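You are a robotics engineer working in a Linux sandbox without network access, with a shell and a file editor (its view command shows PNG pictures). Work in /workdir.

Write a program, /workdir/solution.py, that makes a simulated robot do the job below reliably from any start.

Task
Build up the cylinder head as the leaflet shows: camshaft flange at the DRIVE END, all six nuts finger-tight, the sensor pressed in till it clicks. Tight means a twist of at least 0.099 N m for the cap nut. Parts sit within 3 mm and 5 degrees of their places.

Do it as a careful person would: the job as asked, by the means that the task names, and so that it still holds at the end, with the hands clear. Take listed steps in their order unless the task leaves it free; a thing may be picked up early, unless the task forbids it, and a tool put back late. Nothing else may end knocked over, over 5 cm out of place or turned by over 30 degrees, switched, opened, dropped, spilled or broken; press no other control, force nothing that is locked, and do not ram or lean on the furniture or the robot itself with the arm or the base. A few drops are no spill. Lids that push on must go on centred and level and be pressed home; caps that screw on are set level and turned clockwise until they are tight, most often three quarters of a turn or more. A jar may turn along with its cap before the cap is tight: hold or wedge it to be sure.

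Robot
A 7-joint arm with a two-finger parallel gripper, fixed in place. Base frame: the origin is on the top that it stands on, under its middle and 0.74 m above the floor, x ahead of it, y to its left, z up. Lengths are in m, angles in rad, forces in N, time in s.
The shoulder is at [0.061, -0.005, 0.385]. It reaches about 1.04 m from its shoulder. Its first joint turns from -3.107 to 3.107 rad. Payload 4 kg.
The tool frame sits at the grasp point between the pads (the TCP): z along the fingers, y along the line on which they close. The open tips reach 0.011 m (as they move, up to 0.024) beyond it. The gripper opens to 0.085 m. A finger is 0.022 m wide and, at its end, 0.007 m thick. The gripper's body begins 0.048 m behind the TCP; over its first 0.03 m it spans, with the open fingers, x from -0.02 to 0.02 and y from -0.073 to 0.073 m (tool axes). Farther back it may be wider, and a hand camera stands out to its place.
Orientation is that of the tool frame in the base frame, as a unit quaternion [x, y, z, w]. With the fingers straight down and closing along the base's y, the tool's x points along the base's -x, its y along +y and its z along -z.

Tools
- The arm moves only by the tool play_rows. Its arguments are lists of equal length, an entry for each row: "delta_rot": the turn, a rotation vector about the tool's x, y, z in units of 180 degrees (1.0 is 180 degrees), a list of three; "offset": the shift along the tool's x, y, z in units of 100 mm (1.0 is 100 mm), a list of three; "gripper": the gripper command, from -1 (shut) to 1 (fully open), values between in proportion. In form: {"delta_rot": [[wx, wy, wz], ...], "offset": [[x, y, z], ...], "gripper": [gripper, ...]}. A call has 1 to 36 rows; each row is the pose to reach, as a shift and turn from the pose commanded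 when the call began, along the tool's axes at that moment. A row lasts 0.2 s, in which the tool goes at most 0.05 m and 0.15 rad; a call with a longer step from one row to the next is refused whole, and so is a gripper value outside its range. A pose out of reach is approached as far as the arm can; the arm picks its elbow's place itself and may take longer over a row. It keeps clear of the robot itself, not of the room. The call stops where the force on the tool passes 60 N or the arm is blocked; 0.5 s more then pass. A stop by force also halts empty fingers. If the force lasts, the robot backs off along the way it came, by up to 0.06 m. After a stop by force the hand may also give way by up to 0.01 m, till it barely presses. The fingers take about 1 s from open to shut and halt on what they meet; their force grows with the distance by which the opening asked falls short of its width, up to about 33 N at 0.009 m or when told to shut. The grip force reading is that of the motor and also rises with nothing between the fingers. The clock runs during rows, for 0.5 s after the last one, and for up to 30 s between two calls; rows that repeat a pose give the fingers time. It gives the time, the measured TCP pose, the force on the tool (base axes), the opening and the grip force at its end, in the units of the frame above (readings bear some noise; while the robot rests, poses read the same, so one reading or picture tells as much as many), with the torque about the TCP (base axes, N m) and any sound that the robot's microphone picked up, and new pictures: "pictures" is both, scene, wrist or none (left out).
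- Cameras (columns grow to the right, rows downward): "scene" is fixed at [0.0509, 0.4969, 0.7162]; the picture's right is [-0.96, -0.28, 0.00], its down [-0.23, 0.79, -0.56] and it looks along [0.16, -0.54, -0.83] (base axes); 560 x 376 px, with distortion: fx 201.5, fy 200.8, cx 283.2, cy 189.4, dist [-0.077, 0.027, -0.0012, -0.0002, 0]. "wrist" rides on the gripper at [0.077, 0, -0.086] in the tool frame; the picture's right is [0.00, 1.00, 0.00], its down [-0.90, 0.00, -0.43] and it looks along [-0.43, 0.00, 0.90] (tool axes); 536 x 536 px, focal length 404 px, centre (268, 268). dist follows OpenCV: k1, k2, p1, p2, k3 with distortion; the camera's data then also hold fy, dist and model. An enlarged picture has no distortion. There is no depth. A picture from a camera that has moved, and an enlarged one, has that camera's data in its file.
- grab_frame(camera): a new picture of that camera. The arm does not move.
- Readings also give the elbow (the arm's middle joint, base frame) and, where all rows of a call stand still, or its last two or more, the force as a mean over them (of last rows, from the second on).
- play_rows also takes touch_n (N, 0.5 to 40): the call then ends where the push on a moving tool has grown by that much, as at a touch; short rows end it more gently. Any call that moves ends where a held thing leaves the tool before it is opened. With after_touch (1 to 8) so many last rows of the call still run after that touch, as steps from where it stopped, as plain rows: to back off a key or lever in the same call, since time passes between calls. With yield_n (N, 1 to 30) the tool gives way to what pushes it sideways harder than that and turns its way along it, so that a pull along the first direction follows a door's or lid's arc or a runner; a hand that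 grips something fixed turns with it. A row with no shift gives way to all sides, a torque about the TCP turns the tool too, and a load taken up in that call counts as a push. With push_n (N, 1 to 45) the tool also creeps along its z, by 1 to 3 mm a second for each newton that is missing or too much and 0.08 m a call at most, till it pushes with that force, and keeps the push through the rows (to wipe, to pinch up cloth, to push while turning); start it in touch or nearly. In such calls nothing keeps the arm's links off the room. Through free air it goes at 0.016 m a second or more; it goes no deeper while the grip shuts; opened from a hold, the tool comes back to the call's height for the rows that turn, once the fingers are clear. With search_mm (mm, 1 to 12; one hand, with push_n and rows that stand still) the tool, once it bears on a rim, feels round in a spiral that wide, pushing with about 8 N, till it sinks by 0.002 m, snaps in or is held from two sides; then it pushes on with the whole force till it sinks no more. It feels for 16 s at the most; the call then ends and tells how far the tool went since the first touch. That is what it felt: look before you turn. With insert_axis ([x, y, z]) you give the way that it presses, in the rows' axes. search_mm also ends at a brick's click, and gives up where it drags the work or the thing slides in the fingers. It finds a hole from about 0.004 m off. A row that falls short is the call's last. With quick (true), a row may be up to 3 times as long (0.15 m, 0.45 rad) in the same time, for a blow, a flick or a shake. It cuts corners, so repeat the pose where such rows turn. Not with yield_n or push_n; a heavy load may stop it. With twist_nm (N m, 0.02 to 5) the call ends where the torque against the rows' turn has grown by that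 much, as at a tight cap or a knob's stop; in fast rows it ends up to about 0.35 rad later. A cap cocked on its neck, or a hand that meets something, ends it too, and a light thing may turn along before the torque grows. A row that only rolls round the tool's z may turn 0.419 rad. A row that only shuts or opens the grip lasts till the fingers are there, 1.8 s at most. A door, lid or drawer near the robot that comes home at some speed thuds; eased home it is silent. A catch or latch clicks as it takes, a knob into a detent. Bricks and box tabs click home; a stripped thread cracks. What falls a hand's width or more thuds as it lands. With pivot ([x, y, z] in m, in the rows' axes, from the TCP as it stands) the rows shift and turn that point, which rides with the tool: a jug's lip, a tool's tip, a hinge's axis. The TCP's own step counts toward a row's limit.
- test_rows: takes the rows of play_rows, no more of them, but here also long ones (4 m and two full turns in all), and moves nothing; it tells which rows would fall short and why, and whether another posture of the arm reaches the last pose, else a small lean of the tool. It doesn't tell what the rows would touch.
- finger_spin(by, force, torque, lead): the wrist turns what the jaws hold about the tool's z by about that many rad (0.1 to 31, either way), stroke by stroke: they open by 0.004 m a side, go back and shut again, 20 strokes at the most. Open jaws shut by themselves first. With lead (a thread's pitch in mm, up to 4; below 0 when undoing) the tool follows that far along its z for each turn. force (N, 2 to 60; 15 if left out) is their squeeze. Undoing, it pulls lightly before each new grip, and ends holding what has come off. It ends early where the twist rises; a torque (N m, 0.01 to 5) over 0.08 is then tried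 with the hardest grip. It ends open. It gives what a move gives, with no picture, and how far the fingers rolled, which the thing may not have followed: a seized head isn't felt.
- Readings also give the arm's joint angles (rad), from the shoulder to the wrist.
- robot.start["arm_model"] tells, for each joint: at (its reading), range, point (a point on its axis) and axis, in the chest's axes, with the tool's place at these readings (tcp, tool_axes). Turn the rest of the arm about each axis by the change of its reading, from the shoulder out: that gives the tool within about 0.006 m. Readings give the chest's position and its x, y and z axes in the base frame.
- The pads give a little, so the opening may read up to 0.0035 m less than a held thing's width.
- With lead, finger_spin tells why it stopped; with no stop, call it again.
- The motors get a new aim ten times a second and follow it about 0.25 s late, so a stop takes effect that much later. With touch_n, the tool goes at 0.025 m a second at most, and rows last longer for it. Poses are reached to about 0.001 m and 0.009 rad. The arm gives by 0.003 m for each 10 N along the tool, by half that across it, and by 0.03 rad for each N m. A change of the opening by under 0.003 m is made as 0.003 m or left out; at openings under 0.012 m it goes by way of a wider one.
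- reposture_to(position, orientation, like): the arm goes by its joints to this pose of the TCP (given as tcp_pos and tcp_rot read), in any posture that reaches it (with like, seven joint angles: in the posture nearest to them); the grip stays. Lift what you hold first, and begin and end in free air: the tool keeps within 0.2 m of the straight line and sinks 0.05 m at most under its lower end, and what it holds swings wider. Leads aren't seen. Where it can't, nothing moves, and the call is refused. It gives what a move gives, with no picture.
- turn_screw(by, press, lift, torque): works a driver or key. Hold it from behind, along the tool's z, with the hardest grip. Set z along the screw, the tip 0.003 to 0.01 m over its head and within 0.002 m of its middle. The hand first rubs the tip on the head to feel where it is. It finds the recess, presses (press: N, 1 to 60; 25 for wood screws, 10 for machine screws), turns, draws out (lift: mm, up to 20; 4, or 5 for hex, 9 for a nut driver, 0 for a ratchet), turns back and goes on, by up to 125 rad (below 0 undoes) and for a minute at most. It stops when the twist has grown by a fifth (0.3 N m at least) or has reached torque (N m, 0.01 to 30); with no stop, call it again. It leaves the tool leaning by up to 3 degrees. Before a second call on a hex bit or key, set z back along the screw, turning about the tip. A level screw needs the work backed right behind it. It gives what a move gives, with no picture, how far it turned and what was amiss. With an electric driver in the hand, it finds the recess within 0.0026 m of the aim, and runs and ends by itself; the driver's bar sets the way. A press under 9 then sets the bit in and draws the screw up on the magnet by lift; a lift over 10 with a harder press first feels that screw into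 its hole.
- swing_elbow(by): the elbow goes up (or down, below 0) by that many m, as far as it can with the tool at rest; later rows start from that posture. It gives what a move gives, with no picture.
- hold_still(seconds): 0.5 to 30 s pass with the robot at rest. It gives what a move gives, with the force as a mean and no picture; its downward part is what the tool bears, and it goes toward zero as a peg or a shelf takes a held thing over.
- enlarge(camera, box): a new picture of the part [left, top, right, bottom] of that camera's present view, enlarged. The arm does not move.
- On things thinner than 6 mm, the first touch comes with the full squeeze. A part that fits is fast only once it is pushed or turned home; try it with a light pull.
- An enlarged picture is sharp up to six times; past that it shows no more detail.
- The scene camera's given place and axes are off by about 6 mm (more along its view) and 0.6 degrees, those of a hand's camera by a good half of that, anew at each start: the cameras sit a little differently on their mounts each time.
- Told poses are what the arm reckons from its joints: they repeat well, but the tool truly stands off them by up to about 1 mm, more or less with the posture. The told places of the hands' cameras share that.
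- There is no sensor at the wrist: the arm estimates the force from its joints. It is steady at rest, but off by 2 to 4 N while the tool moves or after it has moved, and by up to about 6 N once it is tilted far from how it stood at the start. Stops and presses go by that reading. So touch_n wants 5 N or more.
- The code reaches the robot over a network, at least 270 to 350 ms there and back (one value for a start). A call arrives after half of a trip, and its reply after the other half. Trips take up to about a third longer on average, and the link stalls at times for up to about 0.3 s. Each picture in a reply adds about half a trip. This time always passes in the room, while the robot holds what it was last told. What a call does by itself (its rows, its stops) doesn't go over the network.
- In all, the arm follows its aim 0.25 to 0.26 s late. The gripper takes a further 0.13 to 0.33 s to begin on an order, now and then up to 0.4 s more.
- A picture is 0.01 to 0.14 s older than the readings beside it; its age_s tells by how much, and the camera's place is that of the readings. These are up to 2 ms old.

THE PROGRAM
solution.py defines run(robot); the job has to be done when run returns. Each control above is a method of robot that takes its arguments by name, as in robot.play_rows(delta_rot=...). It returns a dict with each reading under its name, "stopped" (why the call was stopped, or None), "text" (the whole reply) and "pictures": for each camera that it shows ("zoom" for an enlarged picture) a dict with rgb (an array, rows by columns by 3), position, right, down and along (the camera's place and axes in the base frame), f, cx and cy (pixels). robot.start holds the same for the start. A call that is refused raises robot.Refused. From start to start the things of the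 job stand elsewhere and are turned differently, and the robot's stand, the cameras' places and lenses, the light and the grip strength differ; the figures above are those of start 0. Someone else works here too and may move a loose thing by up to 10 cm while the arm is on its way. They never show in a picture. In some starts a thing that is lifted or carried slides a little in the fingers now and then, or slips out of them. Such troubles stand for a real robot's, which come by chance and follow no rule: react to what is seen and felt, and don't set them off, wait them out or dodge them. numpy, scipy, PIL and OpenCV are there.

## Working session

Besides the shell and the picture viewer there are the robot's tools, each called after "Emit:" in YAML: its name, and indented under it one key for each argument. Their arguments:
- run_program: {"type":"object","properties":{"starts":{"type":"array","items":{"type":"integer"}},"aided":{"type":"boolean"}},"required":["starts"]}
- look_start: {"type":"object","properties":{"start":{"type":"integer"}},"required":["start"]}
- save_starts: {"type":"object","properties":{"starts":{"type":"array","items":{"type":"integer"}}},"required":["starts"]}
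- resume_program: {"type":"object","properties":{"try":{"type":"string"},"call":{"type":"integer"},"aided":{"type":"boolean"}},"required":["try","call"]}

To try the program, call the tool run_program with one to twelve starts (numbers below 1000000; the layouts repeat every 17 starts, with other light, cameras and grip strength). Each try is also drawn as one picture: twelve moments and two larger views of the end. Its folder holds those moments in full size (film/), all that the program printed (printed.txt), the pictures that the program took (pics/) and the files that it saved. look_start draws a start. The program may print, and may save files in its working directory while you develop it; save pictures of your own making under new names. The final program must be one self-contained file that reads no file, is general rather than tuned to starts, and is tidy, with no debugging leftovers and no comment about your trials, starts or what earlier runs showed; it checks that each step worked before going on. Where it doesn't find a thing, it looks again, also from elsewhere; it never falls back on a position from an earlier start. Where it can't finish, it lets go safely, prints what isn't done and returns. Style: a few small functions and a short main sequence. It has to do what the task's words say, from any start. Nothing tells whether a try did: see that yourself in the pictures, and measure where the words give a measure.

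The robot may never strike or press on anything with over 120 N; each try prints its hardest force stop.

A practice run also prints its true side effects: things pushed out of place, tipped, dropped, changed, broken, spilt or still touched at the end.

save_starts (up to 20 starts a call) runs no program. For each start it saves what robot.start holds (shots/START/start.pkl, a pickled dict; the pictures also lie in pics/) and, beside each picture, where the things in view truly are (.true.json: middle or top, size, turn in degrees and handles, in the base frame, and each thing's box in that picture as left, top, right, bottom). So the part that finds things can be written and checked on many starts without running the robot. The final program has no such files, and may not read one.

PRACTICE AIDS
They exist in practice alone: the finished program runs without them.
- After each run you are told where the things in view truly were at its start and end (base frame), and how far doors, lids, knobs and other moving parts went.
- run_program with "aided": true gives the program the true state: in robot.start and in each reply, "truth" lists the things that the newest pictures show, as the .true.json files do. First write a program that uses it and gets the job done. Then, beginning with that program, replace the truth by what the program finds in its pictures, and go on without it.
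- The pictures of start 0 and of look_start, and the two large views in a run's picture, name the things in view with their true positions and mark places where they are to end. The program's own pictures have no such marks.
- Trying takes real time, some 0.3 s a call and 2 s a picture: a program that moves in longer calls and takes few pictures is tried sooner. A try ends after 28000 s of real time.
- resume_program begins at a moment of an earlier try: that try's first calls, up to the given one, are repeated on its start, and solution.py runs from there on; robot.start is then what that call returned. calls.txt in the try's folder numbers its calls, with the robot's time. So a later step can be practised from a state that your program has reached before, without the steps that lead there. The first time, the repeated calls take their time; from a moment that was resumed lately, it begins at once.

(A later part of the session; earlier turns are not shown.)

```bash
cd /workdir && wc -l dev/src/*.py && cat dev/src/00_head.py dev/src/05_shapes.py dev/src/10_view.py
```

```text
  167 dev/src/00_head.py
  221 dev/src/05_shapes.py
  135 dev/src/10_view.py
  143 dev/src/15_find.py
  140 dev/src/20_arm.py
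  145 dev/src/30_bench.py
  121 dev/src/40_plan.py
  131 dev/src/50_handle.py
   92 dev/src/55_finish.py
   91 dev/src/60_job.py
 1386 total
"""Build up the cylinder head: tappets, camshaft, bearing caps, nuts, sensor."""
import itertools
from collections import Counter
from dataclasses import dataclass, field, replace

import cv2
import numpy as np
from scipy.optimize import least_squares
from scipy.spatial.transform import Rotation

# The head's frame: x runs from the drive end to the sensor end, z = 0 is the bench.
DECK_Z, SADDLE_Z, STUD_Z = 0.095, 0.131, 0.165
BOLT_HOLES = np.array([[x, y, DECK_Z] for x in (-0.165, -0.094, 0, 0.094, 0.165) for y in (-0.048, 0.048)])
BORES_X = (-0.148, -0.112, -0.076, -0.040, 0.040, 0.076, 0.112, 0.148)
SADDLES_X = (0.0, -0.188, 0.188)
STUD_Y = 0.026
SENSOR_BORE = (0.130, 0.046)
NUT_TIGHT_Z = 0.1593
LEAD = 0.00125 / (2 * np.pi)

UPPER_ARM, FOREARM, HAND_LENGTH = 0.4208, 0.3143, 0.3095
CAMERA_AT = np.array([0.077, 0.0, -0.086])
CAMERA_PITCH = 0.4445
MAP_PIXEL = 0.0013
ROUGH_DOUBT = np.array([0.003, 0.003, 0.003, 0.05, 0.05, 0.1])
HELD_DOUBT = np.array([0.001, 0.0003, 0.002, 0.01, 0.05, 0.01])
SEATED_DOUBT = np.array([0.0002, 0.0002, 0.003, 0.02, 0.02, 0.05])
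HEAD_DOUBT = np.array([0.0007, 0.0007, 0.0007, 0.0002, 0.0002, 0.001])
HOVER = 0.055
X, Y, Z = np.eye(3)
RANDOM = np.random.default_rng(0)


class Mishap(Exception):
    """Something went wrong that another try may mend."""


class Lost(Mishap):
    """A part has to be looked for; `thing` is how it was last known."""

    def __init__(self, text, thing):
        super().__init__(text)
        self.thing = thing


class Failed(Exception):
    """A step could not be done."""


# ---------------------------------------------------------------- geometry

def turn(vector):
    return Rotation.from_rotvec(vector).as_matrix()


def turn_vector(rot):
    return Rotation.from_matrix(rot).as_rotvec()


def wrap(angle):
    return (angle + np.pi) % (2 * np.pi) - np.pi


def unit(v):
    return v / np.maximum(np.linalg.norm(v, axis=-1, keepdims=True), 1e-12)


def heading(v):
    return np.arctan2(v[1], v[0])


def angle_between(a, b):
    return np.arccos(np.clip(a @ b, -1, 1))


def shortest_turn(a, b):
    return turn(unit(np.cross(a, b + 1e-9)) * angle_between(a, b))


def level(angle):
    return np.array([np.cos(angle), np.sin(angle), 0.0])


class Pose:
    """A rigid placement; `a @ b` chains two of them and `a(points)` moves points."""

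    def __init__(self, pos=(0, 0, 0), rot=np.eye(3)):
        self.pos, self.rot = np.array(pos, float), np.array(rot, float)

    def __call__(self, points):
        return np.asarray(points) @ self.rot.T + self.pos

    def __matmul__(self, other):
        return Pose(self(other.pos), self.rot @ other.rot)

    def carry(self, items):
        """Move boxes or edges, which are arrays of one point and three vectors each."""
        moved = items @ self.rot.T
        moved[:, 0] += self.pos
        return moved

    def inverse(self):
        return Pose(-self.pos @ self.rot, self.rot.T)

    def shifted(self, shift):
        return Pose(self.pos + shift, self.rot)

    def raised(self, height):
        return self.shifted(Z * height)

    def at_height(self, z):
        return Pose([*self.pos[:2], z], self.rot)

    def nudged(self, step):
        """Shifted by step[:3] and turned by step[3:], both in the outer frame."""
        return Pose(self.pos + step[:3], turn(step[3:]) @ self.rot)


def pointing_down(yaw, lean=0.0):
    """Tool axes with the camera towards `yaw`; a positive lean swings the fingers that way too."""
    return turn(Z * yaw) @ np.diag([1.0, -1.0, -1.0]) @ turn(Y * lean)


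def spun(angle):
    return Pose(rot=turn(Z * angle))


def boxes(*ranges):
    """Boxes (middle and three half edges) from their x, y and z ranges in mm."""
    ranges = np.array(ranges, float).reshape(-1, 3, 2) / 1000
    return np.concatenate([ranges.mean(axis=2)[:, None], np.ptp(ranges, axis=2)[:, None] / 2 * np.eye(3)], axis=1)


def box_gaps(a, b):
    """The gap between the boxes of each pair; below zero where they overlap."""
    sides_a, sides_b = unit(a[:, 1:]), unit(b[:, 1:])
    across = np.cross(sides_a[:, :, None], sides_b[:, None]).reshape(-1, 9, 3)
    axes = np.concatenate([sides_a, sides_b, unit(across + 1e-9)], axis=1)
    spans = np.abs(axes @ np.concatenate([a[:, :1] - b[:, :1], a[:, 1:], b[:, 1:]], axis=1).transpose(0, 2, 1))
    return (spans[..., 0] - spans[..., 1:].sum(axis=2)).max(axis=1)


def clearances(poses, moving, obstacles, far=0.02):
    """The gaps, up to `far`, by pose, moving box and obstacle."""
    placed = np.array([pose.carry(moving) for pose in poses])
    reaches = np.abs(placed[:, :, 1:]).sum(axis=2) + far
    near = np.ones((*placed.shape[:2], len(obstacles)), bool)
    for axis, extents in enumerate(np.abs(obstacles[:, 1:]).sum(axis=1).T):
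        near &= np.abs(placed[:, :, :1, axis] - obstacles[:, 0, axis]) < reaches[:, :, axis, None] + extents
    i, j, k = np.nonzero(near)
    gaps = np.full(near.shape, far)
    gaps[i, j, k] = np.minimum(box_gaps(placed[i, j], obstacles[k]), far)
    return gaps


def hidden(eye, points, obstacles):
    """Which of the points are behind or inside an obstacle, as seen from `eye`."""
    blocked = np.zeros(len(points), bool)
    for box in obstacles:
        to_cube = np.linalg.inv(box[1:])
        start, way = (eye - box[0]) @ to_cube, (points - eye) @ to_cube + 1e-12
        low, high = (-1 - start) / way, (1 - start) / way
        enters, leaves = np.minimum(low, high).max(axis=1), np.maximum(low, high).min(axis=1)
        blocked |= (enters < np.minimum(leaves, 0.995)) & (leaves > 0)
    return blocked


# ---------------------------------------------------------------- shapes (in mm)

def polygon(sides):
    angles = (np.arange(sides) + 0.5) * 2 * np.pi / sides
    return np.c_[np.cos(angles), np.sin(angles)]


def line(start, way, facings, spacing=0.003):
    """Samples of an edge: point, direction, and two normals that must both face the camera for it to show."""
    count = int(np.ceil(np.linalg.norm(way) / spacing))
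    return [[start + way * (i + 0.5) / count, unit(way), a, b] for i in range(count) for a, b in facings]


def lathe(profile, corners=polygon(24), spacing=0.003):
    """The edges of a solid whose cross-section `corners` is scaled by the (radius, z) profile."""
    grid = np.array([[[r * x, r * y, z] for x, y in corners] for r, z in profile]) / 1000
    around, up = np.roll(grid, -1, axis=1) - grid, np.diff(grid, axis=0)
    faces = unit(np.cross(around[:-1] + around[1:], up))
    edges = []
    for j, i in np.ndindex(faces.shape[:2]):
        face, beside, below = faces[j, i], faces[j, i - 1], faces[j - 1, i]
        if j > 0:
            hollow = below @ up[j, i] > 1e-6
            edges += line(grid[j, i], around[j, i], [(below, face)] if hollow else [(face, face), (-face, below)], spacing)
        if abs(face[2]) < 0.5:
            edges += line(grid[j, i], up[j, i], [(face, face if len(corners) < 8 else -beside), (-face, beside)], spacing / 2)
    return np.array(edges)


def block(half_x, half_y, low, high, spacing=0.003):
    return lathe([(0, low), (1, low), (1, high), (0, high)], np.sign(polygon(4)) * [half_x, half_y], spacing)


def ring(radius, at, rot=np.eye(3)):
    """A circle on a flat face."""
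    return Pose(np.array(at) / 1000, rot).carry(lathe([(radius + 1, 0), (radius, 0), (0, 0)]))


def cap_edges():
    edges = [block(9.7, 35.7, -11, 10.6)]
    edges += [ring(5, (0, y, 11 * side), turn(Y * np.arccos(side))) for y in (-26, 26) for side in (1, -1)]
    edges += [ring(13.6, (10 * side, 0, -11), turn(Y * side * np.pi / 2)) for side in (1, -1)]
    edges += [line(np.array([-0.01, y, -0.011]), X * 0.02, [(-Z, -Z)]) for y in (-0.0136, 0.0136)]
    edges = np.concatenate(edges)
    return edges[(edges[:, 0, 2] > -0.0111) & (np.hypot(edges[:, 0, 1], edges[:, 0, 2] + 0.011) > 0.0133)]


def patches(z, *groups):
    """Points of a top view with weights for its tones. A group is the weights and some areas (x0, x1, y0, y1)."""
< truncated lines 262-276 >
..., b, _ in CAMSHAFT_BANDS] + [(-199, -177, -6, 6)]),
                   (-LIGHT, [(a, b, -6, 6) for a, b in gaps]))


def sensor_paint():
    return patches(17, (0.6 * LIGHT, [(-22, -8, -6, 6)]), (GREEN, [(-16, -10, -6, 6)]), (-0.7 * LIGHT, [(-6, 22, -10, 10)]),
                   (-0.3 * LIGHT, [(-30, -25, -9, 9), (-24, -8, 10, 15), (-24, -8, -15, -10)]),
                   (0.4 * LIGHT, [(0, 28, 13, 18), (0, 28, -18, -13), (26, 31, -13, 13)]))


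def rest_paint():
    def pairs(*xs):
        return [(x - 8, x + 8, y - 5, y + 5) for x in xs for y in (-23, 23)]

    return patches(36, (WARM, pairs(-94, 94)), (-WARM, pairs(-124, -64, 64, 124)))


def leaflet_paint():
    return patches(0, (0.8 * LIGHT, [(-210, 210, 1, 9)]), (-0.8 * LIGHT, [(-210, 210, -16, -8)]),
                   (0.2 * LIGHT, [(-205, -180, 1, 15), (180, 205, 1, 15)]),
                   (-0.2 * LIGHT, [(-245, -220, 1, 15), (220, 245, 1, 15)]))


def camshaft_edges():
    profile = [(0, -229.5)] + [point for a, b, r in CAMSHAFT_BANDS for point in ((10.5, a), (r, a), (r, b), (10.5, b))]
    edges = lathe(profile, polygon(16), 0.007)
    radii = np.hypot(edges[:, 0, 0], edges[:, 0, 1])
    keep = np.where(np.abs(edges[:, 1, 2]) > 0.5, np.abs(radii - 0.016) > 0.0005, radii > 0.011)
    return edges[keep]


def hand_boxes(width):
    """The hand's bulk in the tool frame at this opening."""
    half, tip = 500 * width, 1000 * tip_reach(width)
    fingers = [((-11, 11), (side * half, side * (half + thick)), (tip - back, tip - front))
               for side in (1, -1) for thick, front, back in ((7.5, 0, 8), (14, 8, 42))]
    links = [((-deep, deep), (side * half, side * (half + 32)), (-48, tip - front))
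             for side in (1, -1) for deep, front in ((14, 42), (20, 50))]
    return boxes(*fingers, *links, ((-20, 20), (38, 75), (-100, -35)), ((-20, 20), (-75, -38), (-100, -35)),
                 ((-20, 20), (-38, 38), (-75, -48)), ((-38, 38), (-38, 38), (-170, -75)),
                 ((-55, -33), (-18, 18), (-115, -72)), ((-47, 47), (-47, 47), (-350, -170)),
                 ((0, 85), (-45, 45), (-170, -125)), ((38, 96), (-22, 22), (-125, -76)))


def tip_reach(width):
    """How far the fingertips stand beyond the TCP at this opening."""
    return np.sqrt(0.0571 ** 2 - (width / 2 - 0.0049) ** 2) - 0.0324


def round_solid(radius, low, high):
    """Three crossed boxes that stand for a cylinder."""
    box = boxes(((-radius, radius), (-0.45 * radius, 0.45 * radius), (low, high)))
    return np.concatenate([spun(angle).carry(box) for angle in np.arange(3) * np.pi / 3])


def grips_round(count, width, z=0, start=0.0, cost=0):
    """Grips from all round the z axis; a grip is a closing axis, a width, the point between the pads and a cost."""
    return [(level(start + 2 * np.pi * i / count), width / 1000, Z * z / 1000, cost) for i in range(count)]


def grips_along(axis, width, point=(0, 0, 0), cost=0):
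    return [(side * axis, width / 1000, np.array(point) / 1000, cost) for side in (1, -1)]


@dataclass(eq=False)
class Kind:
    """A kind of thing. Its dicts go by the quarter turns that it is tipped from having its z up."""
    name: str
    edges: np.ndarray
    solid: np.ndarray
    heights: dict                               # of its origin above what it rests on
    yaw_span: float = 0.0                       # of the turns about z that look different
    paint: dict = field(default_factory=dict)   # for things that show patches better than edges
    least_score: float = 0.4
    grips: list = ()
    tips: dict = None                           # height of the fingertips above a grip's point
    turns: int = 24                             # ways round in which it goes into its place
    entry: float = 0.016                        # how far above its place it first meets the head
    slack: float = 0.006                        # how far above its place it may be let go

    def resting(self, quarters):
        return Pose(Z * self.heights[quarters], turn(Y * quarters * np.pi / 2))


TAPPET = Kind(
    "tappet", lathe([(0, -13), (14.5, -13), (15.5, -12), (15.5, -2.5), (15.5, 1.5), (15.5, 12), (14.5, 13), (12, 13), (0, 13)]),
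    round_solid(15, -13, 13), {0: 0.013, 1: 0.0155, 2: 0.013},
    grips=grips_round(24, 31) + grips_along(Z, 26), tips={0: 0.004, 1: -0.007, 2: -0.002})
CAMSHAFT = Kind(
    "camshaft", camshaft_edges(),
    np.concatenate([round_solid(*part) for part in ((10, -219, 204), (20, -230, -219), (17, -204, -172),
                                                    (22, -155, -33), (22, 33, 155))]),
    {1: 0.028}, paint={1: camshaft_paint()}, least_score=0.22,
    grips=grips_round(48, 21, -22), tips={1: -0.012}, turns=48, entry=0.046, slack=0.003)
CAP = Kind(
    "bearing cap", cap_edges(), boxes(((-10, 10), (-36, 36), (-11, 11))), {0: 0.011, 1: 0.010, 2: 0.011}, np.pi,
    grips=grips_along(Y, 72) + grips_along(X, 20, cost=1) + grips_along(Z, 22, (0, 20, 0)) + grips_along(Z, 22, (0, -20, 0))
    + grips_along(X, 20, (0, 18, 0), 2) + grips_along(X, 20, (0, -18, 0), 2),
    tips={0: -0.001, 1: -0.005, 2: -0.003}, turns=2, entry=0.034, slack=0.008)
NUT = Kind(
    "nut", np.concatenate([lathe([(0, -6), (7.5, -6), (7.5, 6), (0, 6)], polygon(6), 0.002),
                           ring(4.3, (0, 0, 6)), ring(4.3, (0, 0, -6), turn(Y * np.pi))]),
    boxes(((-6.5, 6.5), (-7, 7), (-6, 6))), {0: 0.006, 1: 0.0065}, np.pi / 3,
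    grips=grips_round(6, 13) + grips_along(Z, 12) + grips_along(Y, 15, cost=12), tips={0: -0.002, 1: -0.0035},
    entry=0.004, slack=0.0015)
SENSOR = Kind(
    "sensor", lathe([(0, -23), (7, -23), (8, -22), (8, -14.1), (8.5, -14), (8.5, -12.4), (8, -12.3), (8, -7),
                     (11.5, -7), (11.5, -3), (9.5, -3), (9.5, 21.5), (8, 23), (0, 23)]),
    round_solid(9.5, -23, 23), {0: 0.023, 1: 0.011}, paint={1: sensor_paint()}, least_score=0.13,
    grips=grips_round(24, 19, 12) + grips_along(Z, 46), tips={0: -0.006, 1: -0.006}, slack=0.010)
REST = Kind(
    "camshaft rest", np.concatenate([Pose([x, y, 0]).carry(block(8, 4.5, 0, 38))
                                     for x in (-0.094, 0.094) for y in (-0.0235, 0.0235)]),
    boxes(((-200, 200), (-8, 8), (0, 8)), *[((x - 8, x + 8), (-28, 28), (0, 38)) for x in (-94, 94)]), {0: 0.0}, np.pi,
    {0: rest_paint()}, 0.2)
STAND = Kind(
    "sensor stand", np.concatenate([lathe([(0, -9), (18, -9), (18, 9), (0, 9)]), ring(8.5, (0, 0, 9))]),
    round_solid(18, -9, 9), {0: 0.009})
LEAFLET = Kind(
    "leaflet", np.array(line(-0.21 * X, 0.42 * X, [(Z, Z)], 0.01)),
    Pose(rot=turn(-X * 0.475)).carry(boxes(((-225, 225), (-5, 100), (0, 300)))), {0: 0.0}, np.pi / 2,
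    {0: leaflet_paint()})
HEAD = Kind(
    "cylinder head", np.concatenate([ring(6.7, 1000 * hole) for hole in BOLT_HOLES]),
    boxes(((-214, 214), (-68.5, 68.5), (0, 94)),
          *[((-214, 214), (61 * s, 68.5 * s), (95, 101)) for s in (1, -1)],
          *[((207 * s, 214 * s), (-68, 68), (95, 101)) for s in (1, -1)],
          *[((x - 20, x + 20), (-93, 93), (0, 15)) for x in (-165, 165)],
          *[((x - 8, x + 8), (-90, 90), (15, 21)) for x in (-165, 165)],
          *[((x - 10, x + 10), (-36, 36), (95, 131)) for x in (-188, 0, 188)],
          *[((x - 4, x + 4), (y - 4, y + 4), (131, 165)) for x in (-188, 0, 188) for y in (-26, 26)]), {0: 0.0})
ROBOT_PLATE = boxes(((-120, 120), (-140, 220), (0, 100)))
ROBOT_COLUMNS = boxes(((0, 120), (-60, 60), (100, 450)), ((-85, -35), (145, 195), (100, 900)))
BENCH_TOP = boxes(((-2000, 2000), (-2000, 2000), (-100, -2)))
LOW_CLUTTER = boxes(((-2000, 2000), (-2000, 2000), (-100, 30)))


@dataclass(eq=False)
class Thing:
    kind: Kind
    pose: Pose
    score: float = 0.0

    @property
    def solid(self):
        return self.pose.carry(self.kind.solid)

    @property
    def upward(self):
        """The one of its axes that points most nearly up."""
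        return max([side * axis for axis in self.pose.rot.T for side in (1, -1)], key=lambda axis: axis[2])

    @property
    def quarters(self):
        """How far it is tipped: 0 (upright), 1 (on its side) or 2 (upside down)."""
        return min(self.kind.heights, key=lambda q: abs(angle_between(self.pose.rot[:, 2], Z) - q * np.pi / 2))


# ---------------------------------------------------------------- pictures

class View:
    """A picture of the hand camera; `mount` corrects the camera's told place and axes."""

    def __init__(self, picture, tool, width, mount):
        self.rgb = picture["rgb"]
        self.grey = self.rgb.mean(axis=2, dtype=np.float32)
        self.field = edge_field(self.rgb)
        self.fingers = tool.carry(hand_boxes(width)[:-1])
        axes = np.array([picture[k] for k in ("right", "down", "along")]).T
        self.told = Pose(picture["position"], Rotation.from_matrix(axes).as_matrix())
        self.f, self.centre = picture["f"], np.array([picture["cx"], picture["cy"]]) - 0.5
        self.correct(mount)

    def correct(self, mount):
        self.camera = self.told @ Pose().nudged(mount)

    def project(self, points):
        local = (np.asarray(points) - self.camera.pos) @ self.camera.rot
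        return local[..., :2] / np.maximum(local[..., 2:], 1e-3) * self.f + self.centre

    def on_plane(self, pixels, z):
        flat = (np.asarray(pixels) - self.centre) / self.f
        rays = np.concatenate([flat, np.ones_like(flat[..., :1])], axis=-1) @ self.camera.rot.T
        return self.camera.pos + rays * (z - self.camera.pos[2]) / np.minimum(rays[..., 2:], -1e-3)

    def sample(self, image, pixels):
        """The image's values at a two-dimensional array of pixels."""
        pixels = pixels.astype(np.float32)
        return cv2.remap(image, pixels[..., 0], pixels[..., 1], cv2.INTER_LINEAR, borderMode=cv2.BORDER_REPLICATE)

    def from_above(self, corner, pixel, size):
        """The picture spread on the plane of `corner`, at so many metres a pixel."""
        local = self.camera.inverse() @ corner
        lens = np.array([[self.f, 0, self.centre[0]], [0, self.f, self.centre[1]], [0, 0, 1]])
        rgb = cv2.GaussianBlur(self.rgb, (0, 0), 0.3 * pixel * self.f / abs(self.camera.pos[2] - corner.pos[2]))
        return cv2.warpPerspective(rgb, lens @ np.c_[local.rot[:, :2] * pixel, local.pos], size,
                                   flags=cv2.INTER_LINEAR | cv2.WARP_INVERSE_MAP, borderMode=cv2.BORDER_REPLICATE)

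    def inside(self, pixels, border=4):
        return ((pixels > border) & (pixels < np.array(self.grey.shape[::-1]) - 1 - border)).all(axis=-1)


def edge_field(rgb):
    """For each pixel a vector that is near 1 long on an edge and points along twice the angle of its normal."""
    image = cv2.GaussianBlur(rgb.astype(np.float32), (0, 0), 0.7)
    gx, gy = cv2.Sobel(image, -1, 1, 0) / 8, cv2.Sobel(image, -1, 0, 1) / 8
    field = np.dstack([(gx * gx - gy * gy).mean(axis=2), (2 * gx * gy).mean(axis=2)])
    return field / (cv2.dilate(np.hypot(field[..., 0], field[..., 1]), np.ones((3, 3))) + 6)[..., None]


def doubled(normals):
    return np.c_[normals[:, 0] ** 2 - normals[:, 1] ** 2, 2 * normals[:, 0] * normals[:, 1]]


def grown(mask, pixels):
    return cv2.dilate(mask.astype(np.uint8), cv2.getStructuringElement(cv2.MORPH_ELLIPSE, (2 * pixels + 1,) * 2)) > 0


def bolt_hole_pixels(view):
    """Middles of the round black spots that have the size of a bolt hole and bright metal all round."""
    grey = cv2.GaussianBlur(view.grey, (0, 0), 0.7)
    bright = cv2.morphologyEx(grey, cv2.MORPH_CLOSE, np.ones((41, 41)))
    count, labels, stats, middles = cv2.connectedComponentsWithStats((grey < 0.4 * bright).astype(np.uint8))
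    found = []
    for i in range(1, count):
        x, y, w, h, area = stats[i]
        if not 40 < area < 2500 or not view.inside(np.array([[x, y], [x + w, y + h]]), 6).all():
            continue
        window = np.s_[y - 6:y + h + 6, x - 6:x + w + 6]
        spot = labels[window] == i
        outline = view.on_plane(np.argwhere(spot & grown(~spot, 1))[:, ::-1] + [x - 6, y - 6], DECK_Z)
        radii = np.linalg.norm(outline - view.on_plane(middles[i], DECK_Z), axis=1)
        around = grey[window][grown(spot, 4) & ~grown(spot, 2)]
        metal = np.median(around)
        if 0.005 < radii.mean() < 0.0075 and radii.std() < 0.0006 and metal > 70 and around.min() > 0.6 * metal:
            weight = np.clip((0.8 * metal - grey[window]) / (0.5 * metal), 0, 1) * grown(spot, 2)
            rows, columns = np.mgrid[window]
            found.append([np.average(columns, weights=weight), np.average(rows, weights=weight)])
    return np.array(found).reshape(-1, 2)


def match_bolt_holes(views):
    """The head's rough pose (up to a half turn) that explains most black spots, or None."""
    spots = np.vstack([view.on_plane(bolt_hole_pixels(view), DECK_Z) for view in views])
    best, best_score = None, 5.0
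    for a, b in itertools.combinations(spots, 2):
        for p, q in itertools.permutations(BOLT_HOLES, 2):
            if abs(np.linalg.norm(a - b) - np.linalg.norm(p - q)) > 0.006 or p[1] > 0:
                continue
            rot = turn(Z * (heading(a - b) - heading(p - q)))
            head = Pose((a + b) / 2 - rot @ (p + q) / 2, rot)
            gaps = np.linalg.norm(head(BOLT_HOLES)[:, None] - spots, axis=2).min(axis=1)
            score = np.clip(1 - (gaps / 0.012) ** 2, 0, 1).sum()
            if score > best_score:
                best, best_score = head, score
    return best


def calibrate(views, head):
    """Fit the head's pose and the camera's mount to the bolt holes."""
    matches = []
    for view in views:
        pixels = bolt_hole_pixels(view)
        gaps = np.linalg.norm(view.on_plane(pixels, DECK_Z)[:, None] - head(BOLT_HOLES), axis=2)
        near = gaps.min(axis=1) < 0.015
        matches.append((view, pixels[near], BOLT_HOLES[gaps.argmin(axis=1)[near]]))

    def moved(x):
        return head.nudged(np.r_[x[6:9], 0, 0, x[9]])

    def misfit(x):
        for view in views:
            view.correct(x[:6])
        errors = [(view.project(moved(x)(holes)) - pixels).ravel() for view, pixels, holes in matches]
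        return np.concatenate(errors + [x[:6] / 0.03, [moved(x).pos[2] / 0.0005]])

    fit = least_squares(misfit, np.zeros(10), x_scale=0.001, loss="soft_l1", f_scale=0.5)
    misfit(fit.x)
    return moved(fit.x), fit.x[:6]


def sensor_end_forward(views, head):
    """Of the head's two possible poses, the one that has the word SENSOR where it belongs."""
    patch = np.stack(np.meshgrid(np.linspace(0.115, 0.145, 40), np.linspace(0.024, 0.028, 5), [DECK_Z]), -1)[:, :, 0]

    def lettering(pose):
        pixels = [(view, view.project(pose(patch))) for view in views]
        values = [view.sample(view.grey, p) for view, p in pixels if view.inside(p).all()]
        return np.median([np.median(np.abs(np.diff(v))) / v.mean() for v in values if v.mean() > 60] or [0])

    return max(head, head @ Pose(rot=turn(Z * np.pi)), key=lettering)
```

```bash
cd /workdir && cat dev/src/15_find.py dev/src/20_arm.py
```

```text
# ---------------------------------------------------------------- finding things

def facing(edges, eye):
    return edges[(np.einsum("nij,nj->ni", edges[:, 2:], eye - edges[:, 0]) > 0).all(axis=1)]


def visible_edges(view, edges, obstacles):
    edges = facing(edges, view.camera.pos)
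    edges = edges[view.inside(view.project(edges[:, 0]))]
    return edges[~hidden(view.camera.pos, edges[:, 0], np.concatenate([view.fingers, obstacles]))]


def nearest_edges(view, edges, reach):
    """Look across each edge for its image: the strength and offset (pixels) found, and pixels per metre of motion."""
    points = edges[:, 0]
    pixels = view.project(points)
    normals = unit(view.project(points + 1e-4 * edges[:, 1]) - pixels)[:, ::-1] * [1, -1]
    slopes = np.stack([((view.project(points + 1e-4 * axis) - pixels) * normals).sum(axis=1) for axis in (X, Y, Z)], 1) / 1e-4
    window = max(reach * np.median(np.linalg.norm(slopes, axis=1)), 0.8)
    offsets = np.linspace(-2 * window, 2 * window, 2 * int(max(2 * window, 8)) + 1)
    field = view.sample(view.field, pixels[:, None] + offsets[:, None] * normals[:, None])
    strengths = np.einsum("nkc,nc->nk", field, doubled(normals)) * np.exp(-0.5 * (offsets / window) ** 2)
    weights = np.exp(12 * (strengths - strengths.max(axis=1, keepdims=True)))
    return strengths.max(axis=1).clip(0), weights @ offsets / weights.sum(axis=1), slopes, window


def fit(thing, views, obstacles, doubt, frame=np.eye(3), start=np.zeros(6), reaches=(1.5, 1, 0.7, 0.5, 0.35, 0.25, 0.25)):
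    """Move a thing till its edges lie on those in the pictures. `doubt` is how unsure its pose is, in `frame`."""
    to_base = np.kron(np.eye(2), frame) * doubt
    step, strengths = start / doubt, np.zeros(0)
    for reach in reaches:
        pose = thing.pose.nudged(to_base @ step)
        seen = [(view, visible_edges(view, pose.carry(thing.kind.edges), obstacles)) for view in views]
        normal, pull, strengths = np.eye(6), -step, np.zeros(0)
        for view, edges in seen:
            if len(edges) > 10:
                strength, offset, slopes, window = nearest_edges(view, edges, reach / 1000)
                rows = np.c_[slopes, np.cross(edges[:, 0] - pose.pos, slopes)] @ to_base
                weighted = rows.T * strength ** 2 / (window ** 2 + offset ** 2)
                normal, pull, strengths = normal + weighted @ rows, pull + weighted @ offset, np.r_[strengths, strength]
        step = step + np.linalg.solve(normal, pull)
    return Thing(thing.kind, thing.pose.nudged(to_base @ step), strengths.sum() / (len(strengths) + 10))


def mosaic(views, area, z, obstacles, feature):
    """The mean of a feature over the views as seen from straight above, and the pose of its first pixel.

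    `area` is a flat box, which is raised by z."""
    size = (2 * np.linalg.norm(area[1:3], axis=1) / MAP_PIXEL).astype(int)
    corner = Pose(area[0] - area[1] - area[2] + z * Z, unit(area[1:]).T)
    cells = corner(np.dstack(np.meshgrid(*[np.arange(3, n, 6) for n in size], [0])) * MAP_PIXEL)
    total, count = 0, np.zeros(size[::-1], np.float32)
    for view in views:
        seen = view.inside(view.project(cells))
        seen[seen] = ~hidden(view.camera.pos, cells[seen], np.concatenate([view.fingers, obstacles]))
        seen = cv2.resize(seen.astype(np.float32), size, interpolation=cv2.INTER_NEAREST)
        total, count = total + feature(view.from_above(corner, MAP_PIXEL, size)) * seen[..., None], count + seen
    plain = total.sum(axis=(0, 1)) / (count.sum() + 1)
    return (total + 0.01 * plain) / (count[..., None] + 0.01), corner


def peaks(image, count):
    """Columns and rows of the highest local maxima."""
    found = np.argwhere((image == cv2.dilate(image, np.ones((7, 7)))) & (image > 0.3 * image.max()))
    return found[np.argsort(-image[tuple(found.T)])[:count], ::-1]


def tones(rgb):
    """How light (logarithmic), green and warm each pixel is."""
    red, green, blue = rgb.astype(np.float32).transpose(2, 0, 1)
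    greener = (green - np.maximum(red, blue)).clip(0)
    return np.dstack([np.log(((red + green + blue) / 3).clip(0, 200) + 10),
                      (greener - cv2.blur(greener, (9, 9))).clip(0, 8) / 4, (red - blue) / (red + blue + 20)])


def guesses(kind, quarters, views, area, obstacles, count):
    """Rough places where the looks of a thing, tipped by so many quarter turns, match the pictures best."""
    resting, painted = kind.resting(quarters), quarters in kind.paint
    edges = facing(resting.carry(kind.edges), 5 * Z)
    edges = edges[np.abs(edges[:, 1, 2]) < 0.8]
    marks = kind.paint[quarters] if painted else edges[:, 0]
    radius, height = np.linalg.norm(marks[:, :2], axis=1).max(), np.median(marks[:, 2])
    image, corner = mosaic(views, area, height, obstacles, tones if painted else edge_field)
    shrink = 1 + int(radius / 0.1)
    pixel, period = MAP_PIXEL * shrink, 2 * np.pi if quarters == 1 else kind.yaw_span
    image, half = cv2.blur(image, (shrink, shrink))[::shrink, ::shrink], int(radius / pixel) + 3
    best, yaws = np.zeros((2, *image.shape[:2]), np.float32)
    image = cv2.copyMakeBorder(image, half, half, half, half, cv2.BORDER_REPLICATE)
    for yaw in np.linspace(-period / 2, period / 2, int(period * radius / pixel / 2.5) + 1, endpoint=False):
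        columns, rows = np.round(spun(yaw)(marks[:, :3])[:, :2] / pixel + half).astype(int).T
        template = np.zeros((2 * half + 1, 2 * half + 1, image.shape[2]), np.float32)
        np.add.at(template, (rows, columns),
                  marks[:, 3:] if painted else -doubled(unit(spun(yaw)(edges[:, 1])[:, :2])) / len(edges))
        match = cv2.matchTemplate(image, cv2.GaussianBlur(template, (0, 0), 0.6), cv2.TM_CCORR)
        yaws[match > best], best = yaw, np.maximum(best, match)
    return [Thing(kind, corner @ Pose([x * pixel, y * pixel, -height]) @ spun(yaws[y, x]) @ resting, best[y, x])
            for x, y in peaks(best, count)]


def solids(things):
    return np.concatenate([thing.solid for thing in things] + [np.zeros((0, 4, 3))])


def overlaps(thing, obstacles):
    return clearances([thing.pose], thing.kind.solid, obstacles).min() < -0.006


def best_fit(thing, views, obstacles, spread=0.004):
    """The best of several fits, begun up to `spread` away from the thing's pose."""
    views = [view for view in views if view.inside(view.project(thing.pose.pos))]
    starts = [np.zeros(3)] + [side * spread * axis for axis in (X, Y, Z) for side in (1, -1) if spread]
    best = max((fit(thing, views, obstacles, ROUGH_DOUBT, start=np.r_[start, 0, 0, 0],
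                    reaches=(3, 2, 1.5, 1, 0.7, 0.5, 0.35, 0.3)) for start in starts), key=lambda fitted: fitted.score)
    if angle_between(best.upward, Z) < 0.07:
        best.pose = Pose(best.pose.pos, shortest_turn(best.upward, Z) @ best.pose.rot)
    if best.kind is TAPPET and best.quarters != 1 and disc_side(best, views) * best.pose.rot[2, 2] < 0:
        best.pose = best.pose @ Pose(rot=turn(Y * np.pi))
    return best


def disc_side(tappet, views):
    """1 if the darker disc shows on a standing tappet's top, -1 if it plainly doesn't, 0 if glare may hide it."""
    circles = tappet.pose(np.pad(polygon(24), ((0, 0), (0, 1))) * [[[0.0105]], [[0.0135]]]) + 0.013 * tappet.upward
    tops = [view.sample(view.grey, view.project(circles)) for view in views]
    if any(np.median(rim - middle) > 18 for middle, rim in tops):
        return 1
    return -int(any(np.median(middle) < 195 and np.median(rim - middle) < 8 for middle, rim in tops))


def find(kind, views, area, obstacles, count=1, ways=(0,)):
    """Up to `count` things of a kind that rest on `area`, tipped by any of these numbers of quarter turns."""
    found, best = [], []
    for quarters in ways:
        painted = quarters in kind.paint
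        for guess in guesses(kind, quarters, views, area, obstacles, 3 if painted else count + 3):
            thing = best_fit(guess, views, obstacles, 0.006 * painted)
            found.append((thing.score + 0.15 * painted * guess.score, thing))
    for _, thing in sorted(found, key=lambda pair: -pair[0]):
        if thing.score > kind.least_score and not overlaps(thing, np.concatenate([obstacles, solids(best)])):
            best.append(thing)
    return best[:count]


# ---------------------------------------------------------------- the arm

class Arm:
    """Absolute moves and pictures on top of the robot's controls."""

    def __init__(self, robot):
        self.robot, self.reply = robot, robot.start
        self.shoulder = np.array(robot.start["chest position"]) + [*robot.start["arm_model"]["point"][0][:2], 0]
        self.aim, self.opening, self.mount = self.pose, 0.085, np.zeros(6)
        self.clicked = False

    @property
    def pose(self):
        return Pose(self.reply["tcp_pos"], Rotation.from_quat(self.reply["tcp_rot"]).as_matrix())

    @property
    def width(self):
        return self.reply["width"]

    def look(self):
        return View(self.robot.grab_frame(camera="wrist")["pictures"]["wrist"], self.pose, self.width, self.mount)

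    def wrist(self, pose):
        """The way from the shoulder to the wrist."""
        return pose.pos - HAND_LENGTH * pose.rot[:, 2] - self.shoulder

    def strain(self, pose):
        """How near a pose takes the arm, elbow up, to its limits; infinite beyond them."""
        reach = self.wrist(pose)
        span = np.linalg.norm(reach)
        if not 0.25 < span < 0.725 or np.hypot(*reach[:2]) < 0.15:
            return np.inf
        bend = np.arccos((span ** 2 - UPPER_ARM ** 2 - FOREARM ** 2) / (2 * UPPER_ARM * FOREARM))
        pitch = np.arccos(reach[2] / span) - np.arctan2(FOREARM * np.sin(bend), UPPER_ARM + FOREARM * np.cos(bend))
        hand = turn(-Y * (pitch + bend)) @ turn(-Z * heading(reach)) @ pose.rot
        swivel = np.arctan(hand[1, 2] / (hand[0, 2] + 1e-9)) if hand[2, 2] < 0.97 else 0.0
        last_joint = wrap(swivel - heading([hand[1, 1] + hand[0, 0], hand[1, 0] - hand[0, 1]]) + np.pi)
        roll = max(abs(self.polar(pose)[5]), abs(last_joint))
        eye = np.linalg.norm(self.shoulder + reach - self.robot.start["pictures"]["scene"]["position"])
        margins = np.array([(span - 0.25) / 0.06, (0.725 - span) / 0.03, (1.95 - np.arccos(np.clip(hand[2, 2], -1, 1))) / 0.2,
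                            (2.9 - roll) / 0.4, (1.6 - heading(reach)) / 0.2, (eye - 0.1) / 0.06])
        return np.inf if margins.min() < 0 else 3 * (np.clip(1 - margins, 0, 1) ** 2).sum() + 0.2 * roll + 8 * hand[1, 2] ** 2

    def polar(self, pose):
        """A pose as bearing, radius and height of the TCP, tilt (two numbers) and roll; roll 0 has the camera outward."""
        out = pose.pos - self.shoulder
        rot = turn(-Z * heading(out)) @ pose.rot
        hinge = np.cross(-Z, rot[:, 2])
        tilt = hinge * np.arccos(np.clip(-rot[2, 2], -1, 1)) / max(np.linalg.norm(hinge), 1e-9)
        return np.r_[heading(out), np.hypot(*out[:2]), pose.pos[2], tilt[:2], heading((turn(-tilt) @ rot)[:, 0])]

    def from_polar(self, c):
        rot = turn(Z * c[0]) @ turn([c[3], c[4], 0]) @ pointing_down(c[5])
        return Pose(self.shoulder + c[1] * level(c[0]), rot).at_height(c[2])

    def arc(self, end, via=(), step=0.047):
        """Poses from here to `end`, round the robot or over evenly spaced points, and never through the wrist's stop."""
        a, b = self.polar(self.aim), self.polar(end)
        a[5] -= 2 * np.pi * round((a[5] - self.reply["joint angles"][6]) / (2 * np.pi))
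        places = np.array([a, *[self.polar(Pose(point, end.rot)) for point in via], b]).T[:2]
        for count in itertools.count(int(abs(b[5] - a[5]) / 0.15) + 1):
            track = np.linspace(a, b, count + 1).T
            track[:2] = [np.interp(np.linspace(0, len(via) + 1, count + 1), range(len(via) + 2), c) for c in places]
            poses = [self.from_polar(c) for c in track.T]
            if all(row_length(p, q, step) < 1 for p, q in zip(poses, poses[1:])):
                return [self.aim] + [self.within_reach(pose) for pose in poses[1:-1]] + [end]

    def within_reach(self, pose):
        reach = self.wrist(pose) * [1, 1, 0]
        return pose.shifted(unit(reach) * np.clip(np.linalg.norm(reach), 0.28, 0.7) - reach)

    def play(self, rows, **options):
        """Pass through these poses; gives the reason for a stop, or None."""
        for i in range(0, len(rows), 36):
            steps, last = [self.aim.inverse() @ row for row in rows[i:i + 36]], rows[i:i + 36][-1]
            self.reply = self.robot.play_rows(
                delta_rot=[(turn_vector(s.rot) / np.pi).tolist() for s in steps],
                offset=[(s.pos * 10).tolist() for s in steps],
                gripper=[float(np.clip(self.opening / 0.0425 - 1, -1, 1))] * len(steps), **options)
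            self.clicked |= "snap" in self.reply["text"] or "click" in self.reply["text"]
            stop = self.reply["stopped"] or ("out of reach" if "short by" in self.reply["text"] else None)
            if stop and "on the row's line" in self.reply["text"] and "touch_n" in options:
                way = unit(last.pos - self.aim.pos)
                self.aim = last.shifted(way * (way @ (self.pose.pos - last.pos)))
            elif stop or "push_n" in options or row_length(last, self.pose) > 0.1:
                self.aim = self.pose
            else:
                self.aim = last.nudged(0.3 * difference(last, self.pose))
            if stop:
                return stop
        return None

    def move(self, *poses, step=0.047):
        """Go through free air, along straight lines from pose to pose."""
        stop = self.play([row for a, b in zip((self.aim, *poses), poses) for row in straight(a, b, step)])
        if stop:
            raise Mishap(stop)

    def feel(self, pose, force=6):
        """Go straight towards a pose till something is touched; tells whether it was."""
        return bool(self.play(straight(self.aim, pose, 0.01), touch_n=force))

    def push(self, force, rows=2, **options):
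        """Press straight down."""
        self.play([self.aim] * rows, push_n=force, insert_axis=(-self.aim.rot[2]).tolist(), **options)

    def grip(self, opening):
        self.opening = opening
        self.play([self.aim])

    def raise_elbow(self):
        """Bring the elbow back over the arm if it has drifted aside, towards the room's walls."""
        for _ in range(3):
            if abs(unit(np.cross(Z, self.wrist(self.pose))) @ (self.reply["elbow"] - self.shoulder)) > 0.09:
                self.reply = self.robot.swing_elbow(by=0.2)
                self.aim = self.pose


def difference(a, b):
    """The nudge that takes pose a to pose b."""
    return np.r_[b.pos - a.pos, turn_vector(b.rot @ a.rot.T)]


def row_length(a, b, step=0.047):
    """The way from one pose to another, in longest rows."""
    return max(np.linalg.norm(b.pos - a.pos) / step, np.linalg.norm(turn_vector(a.rot.T @ b.rot)) / 0.142)


def straight(start, end, step=0.04):
    """Rows along the straight line between two poses."""
    count = max(1, int(np.ceil(row_length(start, end, step))))
    return [start.nudged(difference(start, end) * i / count) for i in range(1, count + 1)]


def camera_on(target, distance, yaw, lean):
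    """The tool pose that has `target` in the middle of the hand camera's picture."""
    rot = pointing_down(yaw, lean)
    return Pose(target - distance * rot @ turn(-Y * CAMERA_PITCH) @ Z - rot @ CAMERA_AT, rot)
```

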